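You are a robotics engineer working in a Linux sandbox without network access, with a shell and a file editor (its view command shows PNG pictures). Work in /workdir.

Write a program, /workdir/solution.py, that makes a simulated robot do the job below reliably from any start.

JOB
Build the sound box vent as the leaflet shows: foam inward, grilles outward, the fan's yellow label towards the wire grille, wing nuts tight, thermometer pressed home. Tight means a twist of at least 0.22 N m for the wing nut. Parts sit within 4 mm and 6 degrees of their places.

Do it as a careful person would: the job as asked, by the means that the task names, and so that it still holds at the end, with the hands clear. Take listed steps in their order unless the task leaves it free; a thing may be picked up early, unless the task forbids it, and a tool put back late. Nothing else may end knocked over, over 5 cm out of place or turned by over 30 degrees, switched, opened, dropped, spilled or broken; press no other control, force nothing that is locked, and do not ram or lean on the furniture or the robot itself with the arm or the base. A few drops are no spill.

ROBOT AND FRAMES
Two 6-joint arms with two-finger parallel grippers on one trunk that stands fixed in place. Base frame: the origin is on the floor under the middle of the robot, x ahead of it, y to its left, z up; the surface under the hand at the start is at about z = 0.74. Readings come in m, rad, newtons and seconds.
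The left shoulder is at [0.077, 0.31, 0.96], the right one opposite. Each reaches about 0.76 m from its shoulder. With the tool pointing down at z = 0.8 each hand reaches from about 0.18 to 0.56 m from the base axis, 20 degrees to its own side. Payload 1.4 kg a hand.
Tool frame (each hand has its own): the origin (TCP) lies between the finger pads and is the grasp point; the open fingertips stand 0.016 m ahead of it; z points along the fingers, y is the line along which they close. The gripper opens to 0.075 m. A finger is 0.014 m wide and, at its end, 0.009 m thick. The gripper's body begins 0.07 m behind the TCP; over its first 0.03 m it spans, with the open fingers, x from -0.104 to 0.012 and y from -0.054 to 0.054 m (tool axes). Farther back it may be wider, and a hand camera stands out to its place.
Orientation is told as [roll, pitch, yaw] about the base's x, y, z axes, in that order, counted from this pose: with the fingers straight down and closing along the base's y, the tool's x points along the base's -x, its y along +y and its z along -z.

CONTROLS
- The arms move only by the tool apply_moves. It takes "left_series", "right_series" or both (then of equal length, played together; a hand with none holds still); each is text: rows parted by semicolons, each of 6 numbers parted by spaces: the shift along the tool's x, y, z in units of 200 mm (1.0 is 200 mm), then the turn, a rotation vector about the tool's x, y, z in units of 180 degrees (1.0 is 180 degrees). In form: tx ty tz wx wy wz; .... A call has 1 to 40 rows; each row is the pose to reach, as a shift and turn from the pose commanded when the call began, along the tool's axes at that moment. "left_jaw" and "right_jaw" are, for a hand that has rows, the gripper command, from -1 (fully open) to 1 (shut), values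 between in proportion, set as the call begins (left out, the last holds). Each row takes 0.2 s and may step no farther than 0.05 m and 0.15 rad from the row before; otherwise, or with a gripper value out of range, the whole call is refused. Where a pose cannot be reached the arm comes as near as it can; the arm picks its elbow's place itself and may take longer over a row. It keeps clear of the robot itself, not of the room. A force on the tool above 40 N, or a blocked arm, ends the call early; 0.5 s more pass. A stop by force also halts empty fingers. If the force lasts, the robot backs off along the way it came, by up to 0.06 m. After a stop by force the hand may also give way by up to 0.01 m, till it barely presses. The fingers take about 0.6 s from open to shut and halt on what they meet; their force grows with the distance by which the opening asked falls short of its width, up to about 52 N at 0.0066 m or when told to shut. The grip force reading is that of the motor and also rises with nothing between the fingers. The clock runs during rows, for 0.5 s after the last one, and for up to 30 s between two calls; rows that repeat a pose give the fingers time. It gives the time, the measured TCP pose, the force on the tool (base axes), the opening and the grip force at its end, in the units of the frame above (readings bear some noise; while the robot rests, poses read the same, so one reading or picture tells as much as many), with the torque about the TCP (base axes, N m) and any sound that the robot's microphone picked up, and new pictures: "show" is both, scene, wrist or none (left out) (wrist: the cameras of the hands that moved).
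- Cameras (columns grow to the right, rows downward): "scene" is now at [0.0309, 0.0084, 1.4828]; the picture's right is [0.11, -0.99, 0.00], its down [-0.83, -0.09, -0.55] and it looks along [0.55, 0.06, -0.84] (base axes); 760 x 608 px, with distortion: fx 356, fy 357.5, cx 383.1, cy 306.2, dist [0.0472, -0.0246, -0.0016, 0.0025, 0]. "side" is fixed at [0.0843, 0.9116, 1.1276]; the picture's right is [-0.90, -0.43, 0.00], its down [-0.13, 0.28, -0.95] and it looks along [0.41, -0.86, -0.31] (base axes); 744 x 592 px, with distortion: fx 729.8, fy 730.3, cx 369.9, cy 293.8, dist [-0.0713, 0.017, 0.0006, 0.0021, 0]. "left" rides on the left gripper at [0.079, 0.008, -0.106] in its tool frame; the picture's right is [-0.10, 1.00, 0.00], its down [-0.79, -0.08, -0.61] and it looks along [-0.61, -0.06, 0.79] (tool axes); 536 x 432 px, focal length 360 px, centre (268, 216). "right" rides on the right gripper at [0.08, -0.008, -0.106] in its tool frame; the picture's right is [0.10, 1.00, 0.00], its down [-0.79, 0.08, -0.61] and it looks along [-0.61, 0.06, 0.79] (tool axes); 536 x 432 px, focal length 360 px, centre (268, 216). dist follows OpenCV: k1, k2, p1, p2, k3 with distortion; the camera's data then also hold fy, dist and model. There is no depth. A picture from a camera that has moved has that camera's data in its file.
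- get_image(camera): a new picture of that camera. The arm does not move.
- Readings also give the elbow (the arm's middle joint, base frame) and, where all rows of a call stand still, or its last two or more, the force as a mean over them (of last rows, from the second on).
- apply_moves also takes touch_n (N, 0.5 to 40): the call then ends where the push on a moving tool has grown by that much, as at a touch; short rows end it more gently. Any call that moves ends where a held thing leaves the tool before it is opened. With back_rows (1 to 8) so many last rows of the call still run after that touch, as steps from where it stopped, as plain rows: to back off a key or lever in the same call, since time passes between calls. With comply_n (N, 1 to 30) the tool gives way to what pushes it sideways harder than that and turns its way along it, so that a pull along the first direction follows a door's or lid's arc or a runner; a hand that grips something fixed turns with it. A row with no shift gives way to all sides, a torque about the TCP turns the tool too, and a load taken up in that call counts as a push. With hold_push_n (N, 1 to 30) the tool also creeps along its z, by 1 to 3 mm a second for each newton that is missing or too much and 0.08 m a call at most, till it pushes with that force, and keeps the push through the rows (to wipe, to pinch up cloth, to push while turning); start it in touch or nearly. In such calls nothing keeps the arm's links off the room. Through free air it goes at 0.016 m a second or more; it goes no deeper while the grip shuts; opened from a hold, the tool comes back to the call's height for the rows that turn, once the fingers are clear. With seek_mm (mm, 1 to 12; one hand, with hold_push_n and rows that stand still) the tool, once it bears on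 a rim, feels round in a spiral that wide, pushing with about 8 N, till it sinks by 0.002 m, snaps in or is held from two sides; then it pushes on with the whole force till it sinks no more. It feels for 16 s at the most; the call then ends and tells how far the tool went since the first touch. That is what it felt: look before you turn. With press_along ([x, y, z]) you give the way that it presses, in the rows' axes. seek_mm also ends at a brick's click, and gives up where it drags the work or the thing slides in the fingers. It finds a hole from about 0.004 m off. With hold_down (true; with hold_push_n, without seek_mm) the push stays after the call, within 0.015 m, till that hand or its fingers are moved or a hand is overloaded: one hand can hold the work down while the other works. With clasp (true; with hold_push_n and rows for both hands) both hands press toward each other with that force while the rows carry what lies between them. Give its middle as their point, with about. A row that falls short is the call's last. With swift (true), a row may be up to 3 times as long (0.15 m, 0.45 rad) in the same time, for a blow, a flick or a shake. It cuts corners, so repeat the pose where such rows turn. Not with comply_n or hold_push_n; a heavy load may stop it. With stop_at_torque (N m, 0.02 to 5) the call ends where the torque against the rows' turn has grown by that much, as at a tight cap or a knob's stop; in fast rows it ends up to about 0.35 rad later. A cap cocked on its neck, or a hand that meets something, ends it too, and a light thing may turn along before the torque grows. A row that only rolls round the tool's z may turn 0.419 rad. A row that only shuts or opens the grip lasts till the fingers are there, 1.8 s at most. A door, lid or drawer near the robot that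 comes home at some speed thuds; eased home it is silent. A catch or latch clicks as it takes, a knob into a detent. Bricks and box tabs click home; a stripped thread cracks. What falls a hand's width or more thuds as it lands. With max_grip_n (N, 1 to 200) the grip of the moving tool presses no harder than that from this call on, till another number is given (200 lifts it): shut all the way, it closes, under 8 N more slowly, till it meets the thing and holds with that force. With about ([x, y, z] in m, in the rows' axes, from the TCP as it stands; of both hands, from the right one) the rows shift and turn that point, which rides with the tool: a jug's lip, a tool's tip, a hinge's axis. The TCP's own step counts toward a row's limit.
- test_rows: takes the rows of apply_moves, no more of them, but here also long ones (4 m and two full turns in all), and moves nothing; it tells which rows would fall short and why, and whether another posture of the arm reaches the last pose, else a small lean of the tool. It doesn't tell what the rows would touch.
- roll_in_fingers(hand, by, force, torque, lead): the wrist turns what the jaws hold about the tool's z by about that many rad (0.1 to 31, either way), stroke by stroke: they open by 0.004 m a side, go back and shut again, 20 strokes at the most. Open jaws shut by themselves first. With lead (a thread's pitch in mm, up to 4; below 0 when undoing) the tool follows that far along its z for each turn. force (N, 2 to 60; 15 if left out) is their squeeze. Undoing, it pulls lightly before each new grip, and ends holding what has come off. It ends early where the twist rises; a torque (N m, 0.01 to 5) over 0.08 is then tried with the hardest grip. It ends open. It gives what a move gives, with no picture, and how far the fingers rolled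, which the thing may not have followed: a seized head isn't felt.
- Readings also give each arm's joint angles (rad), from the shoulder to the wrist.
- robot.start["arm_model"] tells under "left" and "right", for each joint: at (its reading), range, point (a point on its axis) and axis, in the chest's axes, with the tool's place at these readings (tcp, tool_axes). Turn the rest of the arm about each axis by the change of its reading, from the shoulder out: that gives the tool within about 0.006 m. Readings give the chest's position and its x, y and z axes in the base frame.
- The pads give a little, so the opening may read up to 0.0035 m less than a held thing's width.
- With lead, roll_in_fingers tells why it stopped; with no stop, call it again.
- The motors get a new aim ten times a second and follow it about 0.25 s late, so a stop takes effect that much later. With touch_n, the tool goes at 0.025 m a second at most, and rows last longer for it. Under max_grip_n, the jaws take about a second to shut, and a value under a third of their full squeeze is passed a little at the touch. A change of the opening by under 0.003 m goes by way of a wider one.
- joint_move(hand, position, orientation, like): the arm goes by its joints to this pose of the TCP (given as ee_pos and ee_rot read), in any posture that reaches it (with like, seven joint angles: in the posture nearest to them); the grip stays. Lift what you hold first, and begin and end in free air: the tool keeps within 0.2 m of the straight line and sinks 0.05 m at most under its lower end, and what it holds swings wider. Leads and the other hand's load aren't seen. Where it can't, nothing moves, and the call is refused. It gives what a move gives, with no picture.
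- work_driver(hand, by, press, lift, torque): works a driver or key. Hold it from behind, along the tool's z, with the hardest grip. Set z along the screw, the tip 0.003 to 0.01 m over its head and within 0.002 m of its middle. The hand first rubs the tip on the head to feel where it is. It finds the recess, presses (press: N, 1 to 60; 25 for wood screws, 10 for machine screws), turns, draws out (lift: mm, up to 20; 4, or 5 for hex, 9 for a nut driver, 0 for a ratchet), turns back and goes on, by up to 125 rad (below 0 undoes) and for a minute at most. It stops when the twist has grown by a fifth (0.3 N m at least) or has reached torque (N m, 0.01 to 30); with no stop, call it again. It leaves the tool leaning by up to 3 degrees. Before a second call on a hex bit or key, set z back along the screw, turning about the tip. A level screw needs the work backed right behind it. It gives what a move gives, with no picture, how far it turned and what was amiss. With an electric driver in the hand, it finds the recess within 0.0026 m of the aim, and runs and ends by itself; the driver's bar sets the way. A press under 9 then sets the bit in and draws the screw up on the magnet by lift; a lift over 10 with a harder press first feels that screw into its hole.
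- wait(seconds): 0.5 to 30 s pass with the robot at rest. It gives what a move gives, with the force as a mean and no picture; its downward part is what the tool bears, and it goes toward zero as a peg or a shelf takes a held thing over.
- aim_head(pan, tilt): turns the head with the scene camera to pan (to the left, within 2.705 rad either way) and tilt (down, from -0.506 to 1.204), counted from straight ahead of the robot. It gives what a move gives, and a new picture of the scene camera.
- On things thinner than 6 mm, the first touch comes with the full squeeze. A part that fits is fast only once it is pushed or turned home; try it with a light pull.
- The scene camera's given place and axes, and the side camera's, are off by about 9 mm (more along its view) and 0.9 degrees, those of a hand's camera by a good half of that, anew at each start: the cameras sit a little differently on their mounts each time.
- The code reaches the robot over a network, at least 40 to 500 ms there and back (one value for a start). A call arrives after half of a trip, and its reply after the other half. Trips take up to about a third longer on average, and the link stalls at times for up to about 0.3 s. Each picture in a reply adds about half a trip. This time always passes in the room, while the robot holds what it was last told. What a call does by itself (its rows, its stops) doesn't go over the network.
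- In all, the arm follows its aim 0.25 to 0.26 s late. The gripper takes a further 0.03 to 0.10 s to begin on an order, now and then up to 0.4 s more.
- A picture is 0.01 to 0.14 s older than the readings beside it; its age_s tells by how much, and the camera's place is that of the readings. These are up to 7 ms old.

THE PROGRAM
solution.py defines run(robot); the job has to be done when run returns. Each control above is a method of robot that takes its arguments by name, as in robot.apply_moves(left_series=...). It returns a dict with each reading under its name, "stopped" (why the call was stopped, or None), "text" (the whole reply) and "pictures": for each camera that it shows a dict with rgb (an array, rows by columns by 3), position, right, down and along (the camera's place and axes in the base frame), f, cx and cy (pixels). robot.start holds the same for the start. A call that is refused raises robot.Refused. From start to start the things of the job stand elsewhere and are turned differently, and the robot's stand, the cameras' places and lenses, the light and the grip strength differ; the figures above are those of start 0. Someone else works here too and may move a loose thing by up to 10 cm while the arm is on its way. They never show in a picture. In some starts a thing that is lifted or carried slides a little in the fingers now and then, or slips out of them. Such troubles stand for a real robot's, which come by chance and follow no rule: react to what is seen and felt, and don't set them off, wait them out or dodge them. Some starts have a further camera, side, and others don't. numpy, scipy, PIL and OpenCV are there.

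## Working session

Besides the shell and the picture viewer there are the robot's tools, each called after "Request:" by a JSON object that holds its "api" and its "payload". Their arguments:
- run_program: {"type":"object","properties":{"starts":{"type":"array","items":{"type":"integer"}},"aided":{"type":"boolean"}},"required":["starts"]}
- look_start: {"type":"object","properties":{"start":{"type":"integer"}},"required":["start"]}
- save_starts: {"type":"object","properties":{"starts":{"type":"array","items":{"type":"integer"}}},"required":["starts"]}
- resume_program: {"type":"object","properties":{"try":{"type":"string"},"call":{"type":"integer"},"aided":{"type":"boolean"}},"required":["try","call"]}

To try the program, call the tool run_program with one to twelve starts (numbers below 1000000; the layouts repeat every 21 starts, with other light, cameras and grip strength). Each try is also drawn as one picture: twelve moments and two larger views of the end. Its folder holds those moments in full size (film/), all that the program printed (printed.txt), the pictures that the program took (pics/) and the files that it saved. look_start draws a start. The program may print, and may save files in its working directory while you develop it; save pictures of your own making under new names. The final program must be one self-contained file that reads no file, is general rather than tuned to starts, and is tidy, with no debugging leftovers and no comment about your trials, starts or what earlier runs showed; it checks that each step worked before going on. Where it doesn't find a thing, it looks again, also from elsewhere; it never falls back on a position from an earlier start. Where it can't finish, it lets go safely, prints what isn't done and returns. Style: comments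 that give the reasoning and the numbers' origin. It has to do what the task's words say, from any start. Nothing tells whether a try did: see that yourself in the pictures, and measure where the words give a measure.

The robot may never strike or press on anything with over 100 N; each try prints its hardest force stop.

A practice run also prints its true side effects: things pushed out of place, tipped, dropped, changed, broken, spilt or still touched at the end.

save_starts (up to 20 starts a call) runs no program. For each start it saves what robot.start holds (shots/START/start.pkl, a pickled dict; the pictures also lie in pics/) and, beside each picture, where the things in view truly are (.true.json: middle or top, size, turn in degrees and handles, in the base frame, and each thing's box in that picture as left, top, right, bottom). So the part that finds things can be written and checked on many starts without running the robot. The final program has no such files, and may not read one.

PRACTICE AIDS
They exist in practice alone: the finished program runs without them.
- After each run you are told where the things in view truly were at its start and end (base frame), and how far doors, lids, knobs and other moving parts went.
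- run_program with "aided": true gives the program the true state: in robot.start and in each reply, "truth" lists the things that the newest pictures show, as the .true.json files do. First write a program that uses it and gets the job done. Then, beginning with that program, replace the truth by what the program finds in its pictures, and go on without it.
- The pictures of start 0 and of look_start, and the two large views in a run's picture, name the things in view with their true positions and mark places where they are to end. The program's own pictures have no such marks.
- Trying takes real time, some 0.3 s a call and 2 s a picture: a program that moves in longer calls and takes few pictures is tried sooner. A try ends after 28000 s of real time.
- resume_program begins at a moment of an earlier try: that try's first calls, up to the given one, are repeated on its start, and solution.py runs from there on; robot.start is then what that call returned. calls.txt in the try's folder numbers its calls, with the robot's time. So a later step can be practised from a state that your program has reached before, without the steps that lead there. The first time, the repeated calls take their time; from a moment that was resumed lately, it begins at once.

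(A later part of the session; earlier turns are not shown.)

```bash
cd /workdir; ls runs | tail; wc -l runs/034_start24*/out.txt; tail -n 150 runs/034_start248/out.txt | cut -c1-220
```

```text
028_start180
029_start199
029_start201
030_start216
030_start220
031_start220
033_start234
033_start239
034_start246
034_start248
  373 runs/034_start246/out.txt
  952 runs/034_start248/out.txt
 1325 total
   twist 12 100.13 97.22 2131.70 [-0.9 -0.4 -0.3] 0 [2.1 1.6 0.9] [-11.0 -1.0 39.0] 12.70
   twist 12 102.13 99.17 2132.70 [-0.5 0.4 0.1] 0 [1.2 0.5 0.0] [3.0 -12.0 44.0] 12.70
   tight 12 102.13 0.44
   glance right 0.54 0.69 [2.5 1.9 -0.3] [0.3 0.5 0.1]
      @900
   wings 1.92 (0.71 964.83 1584.34) (1.92 -0.05 -0.76) [-0.7 -0.4 2.5] [0.3 -0.1 26.0]
== step 25 (<function Winder.tighten at 0x7f0310a3d9e0> 3) call 900 cpu 284.58 t 2137.10
  plan nut ((left [-2.0 0.0 18.6] [0.0 0.0 -1.0] floor449,124,-113)) 3.34 2 0
   glance left 0.59 0.81 [0.6 0.3 -1.2] [0.0 0.2 -0.1]
      @907
   confirm nut 1 0.61 1316.65 0.95 [-0.2 -0.0 0.1] [-0.1 0.0 -0.1]
   width 0.0134 0.014 grip off [0.1 -0.7 -0.2] [0.3 -0.3 -0.1]
   twist 12 53.61 52.12 2162.00 [-1.8 0.4 0.3] 0 [-2.9 0.7 0.4] [9.0 2.0 28.0] 13.40
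   twist 12 55.61 53.59 2163.00 [-2.3 0.5 0.3] 0 [-3.5 1.0 0.5] [6.0 -3.0 26.0] 13.40
   twist 12 57.61 55.38 2164.00 [-1.8 0.5 0.3] 0 [-3.3 0.6 0.3] [9.0 8.0 26.0] 13.30
   twist 12 59.61 57.79 2165.00 [-1.6 0.5 0.3] 0 [-4.3 0.8 -0.9] [-2.0 4.0 27.0] 13.30
   twist 12 61.61 59.92 2166.00 [-1.7 -0.5 0.6] 0 [-1.7 0.1 2.6] [3.0 5.0 20.0] 13.20
   twist 12 63.61 62.21 2167.00 [-1.6 -0.4 0.6] 0 [-3.5 1.1 -0.3] [3.0 3.0 17.0] 13.20
   twist 12 65.61 64.28 2168.00 [-1.0 -1.0 0.4] 0 [-2.6 0.1 2.3] [3.0 6.0 11.0] 13.20
   twist 12 67.61 66.75 2169.00 [-1.6 -0.4 0.4] 0 [-2.0 0.2 0.8] [7.0 9.0 6.0] 12.80
   twist 12 69.61 68.82 2170.00 [-1.9 -0.1 0.4] 0 [-3.4 1.0 0.4] [8.0 8.0 5.0] 12.70
   twist 12 71.61 70.76 2171.00 [-1.4 -0.4 0.4] 0 [-2.6 0.5 2.0] [4.0 5.0 9.0] 12.70
   twist 12 73.61 72.30 2172.00 [-1.6 -0.2 0.4] 0 [-1.7 0.5 1.5] [8.0 2.0 12.0] 12.60
   twist 12 75.61 73.84 2173.00 [-1.8 0.0 0.4] 0 [-3.9 0.7 -1.0] [1.0 0.0 23.0] 12.60
   twist 12 77.61 75.21 2174.00 [-1.7 -0.1 0.4] 0 [-5.2 1.7 0.1] [-4.0 -6.0 33.0] 12.60
   twist 12 79.61 76.53 2175.00 [-1.5 -0.5 0.2] 0 [-4.7 1.8 -0.9] [-1.0 -3.0 42.0] 12.60
   tight 12 79.61 0.42
   glance left 0.60 0.75 [0.9 -0.2 1.6] [-0.2 0.8 -0.1]
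      @929
   wings 1.96 (0.63 1695.62 1637.17) (1.96 0.27 -0.29) [-0.3 -1.1 1.4] [-0.2 0.1 27.2]
== step 26 (<function Winder.tighten at 0x7f0310a3d9e0> 2) call 929 cpu 286.79 t 2179.00
  plan nut ((left [-2.0 0.0 18.6] [0.0 0.0 -1.0] floor303,132,-133)) 3.18 2 0
   glance left 0.40 0.74 [-1.4 0.0 0.7] [0.1 -0.1 -0.2]
      @931
   confirm nut 1 0.67 1419.09 0.97 [0.0 -0.4 0.1] [-0.1 -0.0 0.1]
   width 0.0134 0.014 grip off [1.2 0.2 -0.8] [-0.2 0.5 0.1]
   twist 12 81.30 79.53 2192.10 [-0.2 -0.1 0.3] 0 [-0.5 1.0 3.5] [-7.0 9.0 27.0] 13.40
   twist 12 83.30 81.13 2193.10 [-0.2 -0.3 0.3] 0 [-1.3 1.3 -0.1] [-1.0 10.0 30.0] 13.40
   twist 12 85.30 83.40 2194.10 [-0.3 0.4 0.5] 0 [-1.7 2.5 -0.2] [-1.0 -4.0 25.0] 13.30
   twist 12 87.30 85.40 2195.10 [-0.3 -0.2 0.4] 0 [-0.4 -0.9 1.9] [-2.0 1.0 23.0] 13.30
   twist 12 89.30 87.67 2196.10 [-0.4 -1.1 1.6] 0 [2.5 -2.3 0.2] [-1.0 8.0 19.0] 13.00
   twist 12 91.30 90.06 2197.10 [-1.2 -0.9 1.5] 0 [1.0 -0.4 0.2] [3.0 4.0 16.0] 13.00
   twist 12 93.30 92.22 2198.10 [-1.0 -1.2 1.6] 0 [1.5 -1.5 1.4] [-4.0 7.0 13.0] 13.00
   twist 12 95.30 94.50 2199.10 [-1.1 -1.5 1.6] 0 [1.5 -2.3 1.2] [-5.0 6.0 5.0] 12.80
   twist 12 97.30 96.49 2200.10 [-1.1 -1.6 1.7] 0 [2.6 -1.2 1.4] [-4.0 10.0 7.0] 12.60
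   twist 12 99.30 98.59 2201.10 [-1.3 -1.7 1.7] 0 [2.5 -1.4 0.5] [-3.0 5.0 7.0] 12.60
   twist 12 101.30 100.29 2202.20 [-1.8 -1.7 1.9] 0 [2.9 -1.9 1.0] [7.0 4.0 11.0] 12.50
   twist 12 103.30 101.77 2203.20 [-1.6 -1.8 1.9] 0 [3.3 -1.4 0.7] [-1.0 9.0 19.0] 12.50
   !! 947 stopped stopped in row 4 (left hand): the torque grew by the amount asked; the commanded pose is now the measured one
   twist 12 163.30 105.74 2205.00 [-1.1 -1.1 1.1] 0 [0.4 0.5 1.1] [-5.0 15.0 -10.0] 12.50
   twist 12 107.74 106.03 2205.90 [-1.7 -0.5 0.2] 0 [1.3 -0.4 1.9] [-13.0 11.0 23.0] 12.50
   twist 12 109.74 106.32 2206.90 [-1.5 -0.5 1.7] 0 [2.4 -1.1 -1.3] [-4.0 -2.0 40.0] 12.50
   twist 12 111.74 107.68 2207.90 [-2.0 -1.5 2.0] 0 [2.9 -1.5 0.7] [-19.0 7.0 44.0] 12.50
   tight 12 111.74 0.44
   glance left 0.41 0.69 [1.6 -0.1 1.8] [0.1 0.4 0.0]
      @954
   wings 1.86 (0.66 1167.07 1575.57) (1.86 0.12 -0.38) [0.7 -0.4 0.9] [-0.3 -0.1 27.7]
== step 27  call 954 cpu 290.53 t 2212.10
   loosened after 0 0
   glance right 0.55 0 [0.0 0.0 0.0] [0.0 0.0 0.0]
      @961
   find thermometer False 2.04 (0.56 4377.45 3169.66) (1.48 1.54 1.46 1.49) 9481 [656.6 -196.4 761.7] [0.0 0.0 -1.0] 116.35
  meeting right [0.9 0.5 0.0 -0.4 0.7 0.6] [0.0 1.0 0.0 0.3 -0.0 -1.0] [366.4 3.1 1050.8] 0.21 [16.9 22.5 102.0 16.0 71.3 -80.9] [-44.2 -22.2 150.1 -45.2 -1.6 3.2]
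   loosened after 0 0
   glance right 0.44 0 [0.0 0.0 0.0] [0.0 0.0 0.0]
      @963
   confirm thermometer 1 0.49 8650.96 0.78 [0.9 -1.4 0.4] [-0.2 -0.3 -0.2]
   confirm thermometer 4 0.48 8726.97 0.78 [1.2 -2.2 0.6] [-0.3 -0.5 -1.4]
   width 0.0036 0.0049 grip off [-1.1 -0.2 -0.1] [0.0 -0.1 -0.1]
   glance right 0.56 0.82 [-0.5 0.4 -0.9] [0.3 0.2 0.3]
      @972
   in hand 1.74 (0.58 6499.37 6950.59) (1.74 0.95 0.29 -0.07 -0.44 -0.12) [-0.8 1.2 -3.1] [-0.6 -0.9 4.8]
   confirm thermometer 1 0.58 6849.18 0.89 [-0.9 2.1 0.8] [-0.8 -0.1 0.6]
   loosened after 0 0
   glance left 0.45 0 [0.0 0.0 0.0] [0.0 0.0 0.0]
      @974
   met 0.52
   loosened after 0 0
   glance left 0.41 0 [0.0 0.0 0.0] [0.0 0.0 0.0]
      @977
   met 0.45
   width 0.0374 0.0395 grip off [-0.8 0.4 -0.1] [-0.0 -0.2 0.0]
  plan thermometer ((left [-0.3 -0.0 9.8] [0.3 0.0 -1.0] lid365,-80,-63)) 4.24 10 0
   glance left 0.48 0.72 [0.0 2.6 1.7] [-0.2 0.1 0.5]
      @986
   in hand 1.44 (0.52 6076.89 8771.98) (1.44 0.74 0.54 0.14 1.00 0.47) [1.8 0.3 -0.3] [1.4 1.6 2.1]
   confirm thermometer 1 0.54 8660.29 0.64 [0.8 -0.1 -0.6] [-0.1 -0.2 0.3]
   confirm thermometer 4 0.54 8628.55 0.65 [1.0 -0.1 -0.8] [-0.1 -0.2 0.4]
   glance right 0.58 0.70 [0.0 1.3 -0.7] [0.4 0.4 -0.0]
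      @989
   confirm thermometer 1 0.57 937.77 0.69 [-3.3 -2.5 -3.4] [-0.1 0.2 -0.0]
   confirm thermometer 4 0.52 915.85 0.71 [-4.5 -1.2 -5.1] [-0.6 -1.4 -0.1]
   aim [1.0 -1.5 -1.0] [-0.1 -0.1 0.1]
   aim [0.0 -0.3 -1.0] [-0.0 0.2 0.0]
   down 12.95 [1.7 -0.2 12.9] [0.1 -0.7 -0.1] [2.1 -3.5 3.3]
   down 10.83 [4.7 1.2 10.8] [-0.0 -2.5 -0.5] [-3.4 3.8 1.8]
   glance right 0.59 0.72 [0.4 0.1 -0.1] [-0.1 0.1 -0.0]
      @999
   confirm thermometer 1 0.64 1003.52 0.76 [0.0 0.5 1.7] [-0.1 -0.6 0.0]
   aim [-1.0 -0.1 -0.4] [-0.1 -0.2 -0.1]
   aim [4.3 -5.3 5.0] [-0.5 -1.3 0.2]
   aim [-1.4 -0.6 -2.1] [0.2 0.3 0.0]
   down 5.52 [0.3 1.3 5.5] [-0.1 0.1 0.1] [2.0 -3.4 -0.1]
   down -3.63 [-0.1 0.9 -3.6] [-0.0 0.1 -0.2] [-0.1 0.5 1.2]
   glance left 0.44 0.71 [3.7 -0.7 2.4] [0.2 1.2 0.2]
      @1010
   confirm thermometer 1 0.23 7445.13 0.91 [-1.1 -0.0 -2.5] [-0.3 -0.3 0.1]
   confirm thermometer 4 0.23 7834.62 0.91 [-2.6 -0.1 -0.1] [-1.2 -2.1 -0.1]
  TROUBLE the thermometer is not where it was 1010
   glance right 0.61 0.78 [-0.7 0.8 0.7] [-0.5 -0.1 0.2]
      @1014
   find thermometer False 1.62 (0.63 3200.29 5136.77) (2.09 2.08 2.12 1.77) 2665 [367.2 -81.5 854.8] [-0.1 0.0 1.0] -116.09
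  plan thermometer ((right [2.8 -0.0 15.2] [-0.3 0.0 -1.0] lid365,-80,147)) 4.87 2 0
   glance right 0.53 0.77 [-1.1 1.1 0.6] [0.2 0.3 -0.2]
      @1016
   confirm thermometer 1 0.29 7254.54 0.91 [-0.7 -0.6 -0.7] [1.1 -2.9 -3.0]
   confirm thermometer 4 0.43 7675.94 0.82 [5.6 -3.0 -3.6] [-5.7 -3.9 5.1]
   glance right 0.49 0.74 [2.5 2.4 -0.3] [-0.4 0.6 -0.2]
      @1018
   confirm thermometer 1 0.45 6862.62 0.84 [-1.8 1.5 -1.9] [0.5 0.7 -0.5]
   confirm thermometer 4 0.55 6658.77 0.85 [-3.1 1.6 -3.5] [0.8 0.9 -1.3]
   width 0.0372 0.0395 grip off [0.2 1.5 0.9] [-0.2 0.2 -0.0]
   glance right 0.50 0.74 [0.5 1.6 -0.1] [-0.2 0.2 0.4]
      @1027
   in hand 1.68 (0.53 8036.93 8721.41) (1.68 0.51 1.48 0.88 0.89 0.61) [-2.9 -0.4 -2.0] [-1.3 1.8 0.2]
   confirm thermometer 1 0.56 8641.11 0.68 [-0.6 -0.0 -0.5] [0.1 0.2 0.1]
   confirm thermometer 4 0.55 8615.64 0.68 [-0.8 -0.0 -0.7] [0.1 0.3 0.2]
   glance left 0.52 0.77 [1.1 0.3 -1.7] [-0.0 0.4 0.3]
      @1030
   confirm thermometer 1 0.63 997.30 0.68 [0.9 0.5 0.7] [0.2 0.5 -0.1]
   confirm thermometer 4 0.61 1006.46 0.67 [1.1 0.3 0.8] [0.5 0.9 -0.1]
   aim [1.4 2.1 0.8] [-0.6 -0.1 0.1]
   aim [-0.4 1.3 0.9] [-0.1 0.1 -0.2]
   aim [-0.3 1.3 0.2] [-0.1 0.1 -0.2]
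   down 16.07 [-1.6 -0.8 16.1] [-0.2 0.2 -0.0] [-0.2 0.2 1.1]
   down 2.22 [-1.7 -1.2 2.2] [-0.2 0.2 -0.0] [0.7 0.2 0.5]
   down -4.22 [-2.0 -1.4 -4.2] [-0.1 0.2 -0.1] [-0.8 0.3 0.5]
   glance right 0.52 0.76 [2.1 -2.7 0.3] [0.5 0.3 -0.3]
      @1043
   confirm thermometer 1 0.65 7108.35 0.85 [0.5 0.3 -4.6] [0.0 -0.7 0.1]
   lies [0.6 0.3 -4.5] [0.0 -0.7 0.1]
   glance right 0.61 0.85 [-0.4 0.1 -0.3] [-0.3 -0.1 0.4]
      @1046
   !! 1048 heard snap
   pushed [-0.7 -0.1 -2.6] [1.6 -0.5 14.1]
   glance right 0.55 0.76 [1.6 -0.1 0.7] [0.4 0.4 -0.2]
      @1052
   confirm thermometer 1 0.59 5280.37 0.82 [0.3 -0.5 1.4] [-0.3 -0.2 0.0]
   lies [72.3 -0.5 10.4]
== end call 1054 t 2464.20
```

```bash
cd /workdir; grep -nE "^== |TROUBLE|tight |!!|FAIL|not done" runs/034_start248/out.txt | cut -c1-200; ls runs/034_start248
```

```text
1:== step 0  call 0 cpu 1.23 t 0
12:== step 1  call 4 cpu 43.00 t 7.60
22:== step 2  call 13 cpu 51.37 t 67.20
23:== step 3 (baffle 2) call 13 cpu 51.37 t 67.20
45:== step 4 (baffle 1) call 35 cpu 64.03 t 123.80
66:== step 5 (baffle 0) call 58 cpu 76.03 t 178.60
87:== step 6 (fan 0) call 79 cpu 85.97 t 229.70
122:== step 7 (filter 0) call 122 cpu 104.33 t 331.80
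141:== step 8 (louvre 0) call 144 cpu 110.10 t 378.20
174:== step 9 (grille 0) call 179 cpu 122.00 t 453.50
185:  TROUBLE the place does not show 189
214:== step 10 (0) call 216 cpu 147.77 t 558.10
248:== step 11 (1) call 248 cpu 160.29 t 644.50
304:== step 12  call 307 cpu 186.50 t 784.20
344:== step 13 (0) call 339 cpu 203.18 t 880.00
363:== step 14 (1) call 362 cpu 208.57 t 929.50
381:== step 15 (2) call 382 cpu 212.48 t 965.70
400:== step 16 (3) call 404 cpu 215.66 t 1013.50
438:== step 17 (<function Winder.run_down at 0x7f0310a3d940> 0) call 452 cpu 227.24 t 1113.70
475:== step 18 (<function Winder.run_down at 0x7f0310a3d940> 1) call 503 cpu 233.64 t 1248.00
519:== step 19 (<function Winder.run_down at 0x7f0310a3d940> 2) call 562 cpu 241.84 t 1390.00
568:== step 20 (<function Winder.run_down at 0x7f0310a3d940> 3) call 628 cpu 256.07 t 1557.10
619:== step 21 (<function Winder.tighten at 0x7f0310a3d9e0> 3) call 696 cpu 269.02 t 1728.70
632:   !! 712 stopped stopped in row 35 (left hand): the torque grew by the amount asked; the commanded pose is now the measured one
644:   tight 12 77.84 0.41
648:== step 22 (<function Winder.tighten at 0x7f0310a3d9e0> 2) call 726 cpu 273.05 t 1811.60
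661:   !! 745 stopped stopped in row 6 (left hand): the torque grew by the amount asked; the commanded pose is now the measured one
713:   tight 12 107.58 0.42
717:== step 23 (<function Winder.tighten at 0x7f0310a3d9e0> 1) call 799 cpu 277.20 t 1928.20
732:   !! 823 stopped stopped in row 16 (right hand): the torque grew by the amount asked; the commanded pose is now the measured one
752:   tight 12 60.71 0.45
756:== step 24 (<function Winder.tighten at 0x7f0310a3d9e0> 0) call 845 cpu 280.88 t 2026.80
767:   !! 860 stopped stopped in row 15 (right hand): the torque grew by the amount asked; the commanded pose is now the measured one
796:   !! 889 stopped stopped in row 12 (right hand): the torque grew by the amount asked; the commanded pose is now the measured one
805:   tight 12 102.13 0.44
809:== step 25 (<function Winder.tighten at 0x7f0310a3d9e0> 3) call 900 cpu 284.58 t 2137.10
829:   tight 12 79.61 0.42
833:== step 26 (<function Winder.tighten at 0x7f0310a3d9e0> 2) call 929 cpu 286.79 t 2179.00
851:   !! 947 stopped stopped in row 4 (left hand): the torque grew by the amount asked; the commanded pose is now the measured one
856:   tight 12 111.74 0.44
860:== step 27  call 954 cpu 290.53 t 2212.10
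911:  TROUBLE the thermometer is not where it was 1010
946:   !! 1048 heard snap
952:== end call 1054 t 2464.20
calls.txt
film
film.png
log.pkl
out.txt
pics
printed.txt
snap_006.pkl
snap_008.pkl
snap_011.pkl
snap_013.pkl
snap_015.pkl
snap_017.pkl
snap_025.pkl
snap_035.pkl
snap_037.pkl
snap_039.pkl
snap_048.pkl
snap_058.pkl
snap_060.pkl
snap_062.pkl
snap_070.pkl
snap_079.pkl
snap_082.pkl
snap_084.pkl
snap_093.pkl
snap_101.pkl
snap_1010.pkl
snap_1014.pkl
snap_1016.pkl
snap_1018.pkl
snap_1027.pkl
snap_103.pkl
snap_1030.pkl
snap_1043.pkl
snap_1046.pkl
snap_1052.pkl
snap_112.pkl
snap_122.pkl
snap_125.pkl
snap_133.pkl
snap_144.pkl
snap_146.pkl
snap_153.pkl
snap_160.pkl
snap_162.pkl
snap_168.pkl
snap_179.pkl
snap_181.pkl
snap_189.pkl
snap_194.pkl
snap_204.pkl
snap_216.pkl
snap_219.pkl
snap_222.pkl
snap_225.pkl
snap_233.pkl
snap_240.pkl
snap_248.pkl
snap_251.pkl
snap_253.pkl
snap_256.pkl
snap_265.pkl
snap_272.pkl
snap_274.pkl
snap_282.pkl
snap_290.pkl
snap_299.pkl
snap_307.pkl
snap_310.pkl
snap_312.pkl
snap_315.pkl
snap_323.pkl
snap_326.pkl
snap_339.pkl
snap_342.pkl
snap_349.pkl
snap_362.pkl
snap_364.pkl
snap_371.pkl
snap_382.pkl
snap_384.pkl
snap_391.pkl
snap_404.pkl
snap_406.pkl
snap_414.pkl
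snap_421.pkl
snap_424.pkl
snap_432.pkl
snap_440.pkl
snap_452.pkl
snap_455.pkl
snap_463.pkl
snap_503.pkl
snap_505.pkl
snap_512.pkl
snap_522.pkl
snap_562.pkl
snap_564.pkl
snap_572.pkl
snap_578.pkl
snap_581.pkl
snap_589.pkl
snap_628.pkl
snap_631.pkl
snap_638.pkl
snap_644.pkl
snap_647.pkl
snap_655.pkl
snap_696.pkl
snap_698.pkl
snap_726.pkl
snap_730.pkl
snap_799.pkl
snap_806.pkl
snap_845.pkl
snap_849.pkl
snap_900.pkl
snap_907.pkl
snap_929.pkl
snap_931.pkl
snap_954.pkl
snap_961.pkl
snap_963.pkl
snap_972.pkl
snap_974.pkl
snap_977.pkl
snap_986.pkl
snap_989.pkl
snap_999.pkl
solution.py
```

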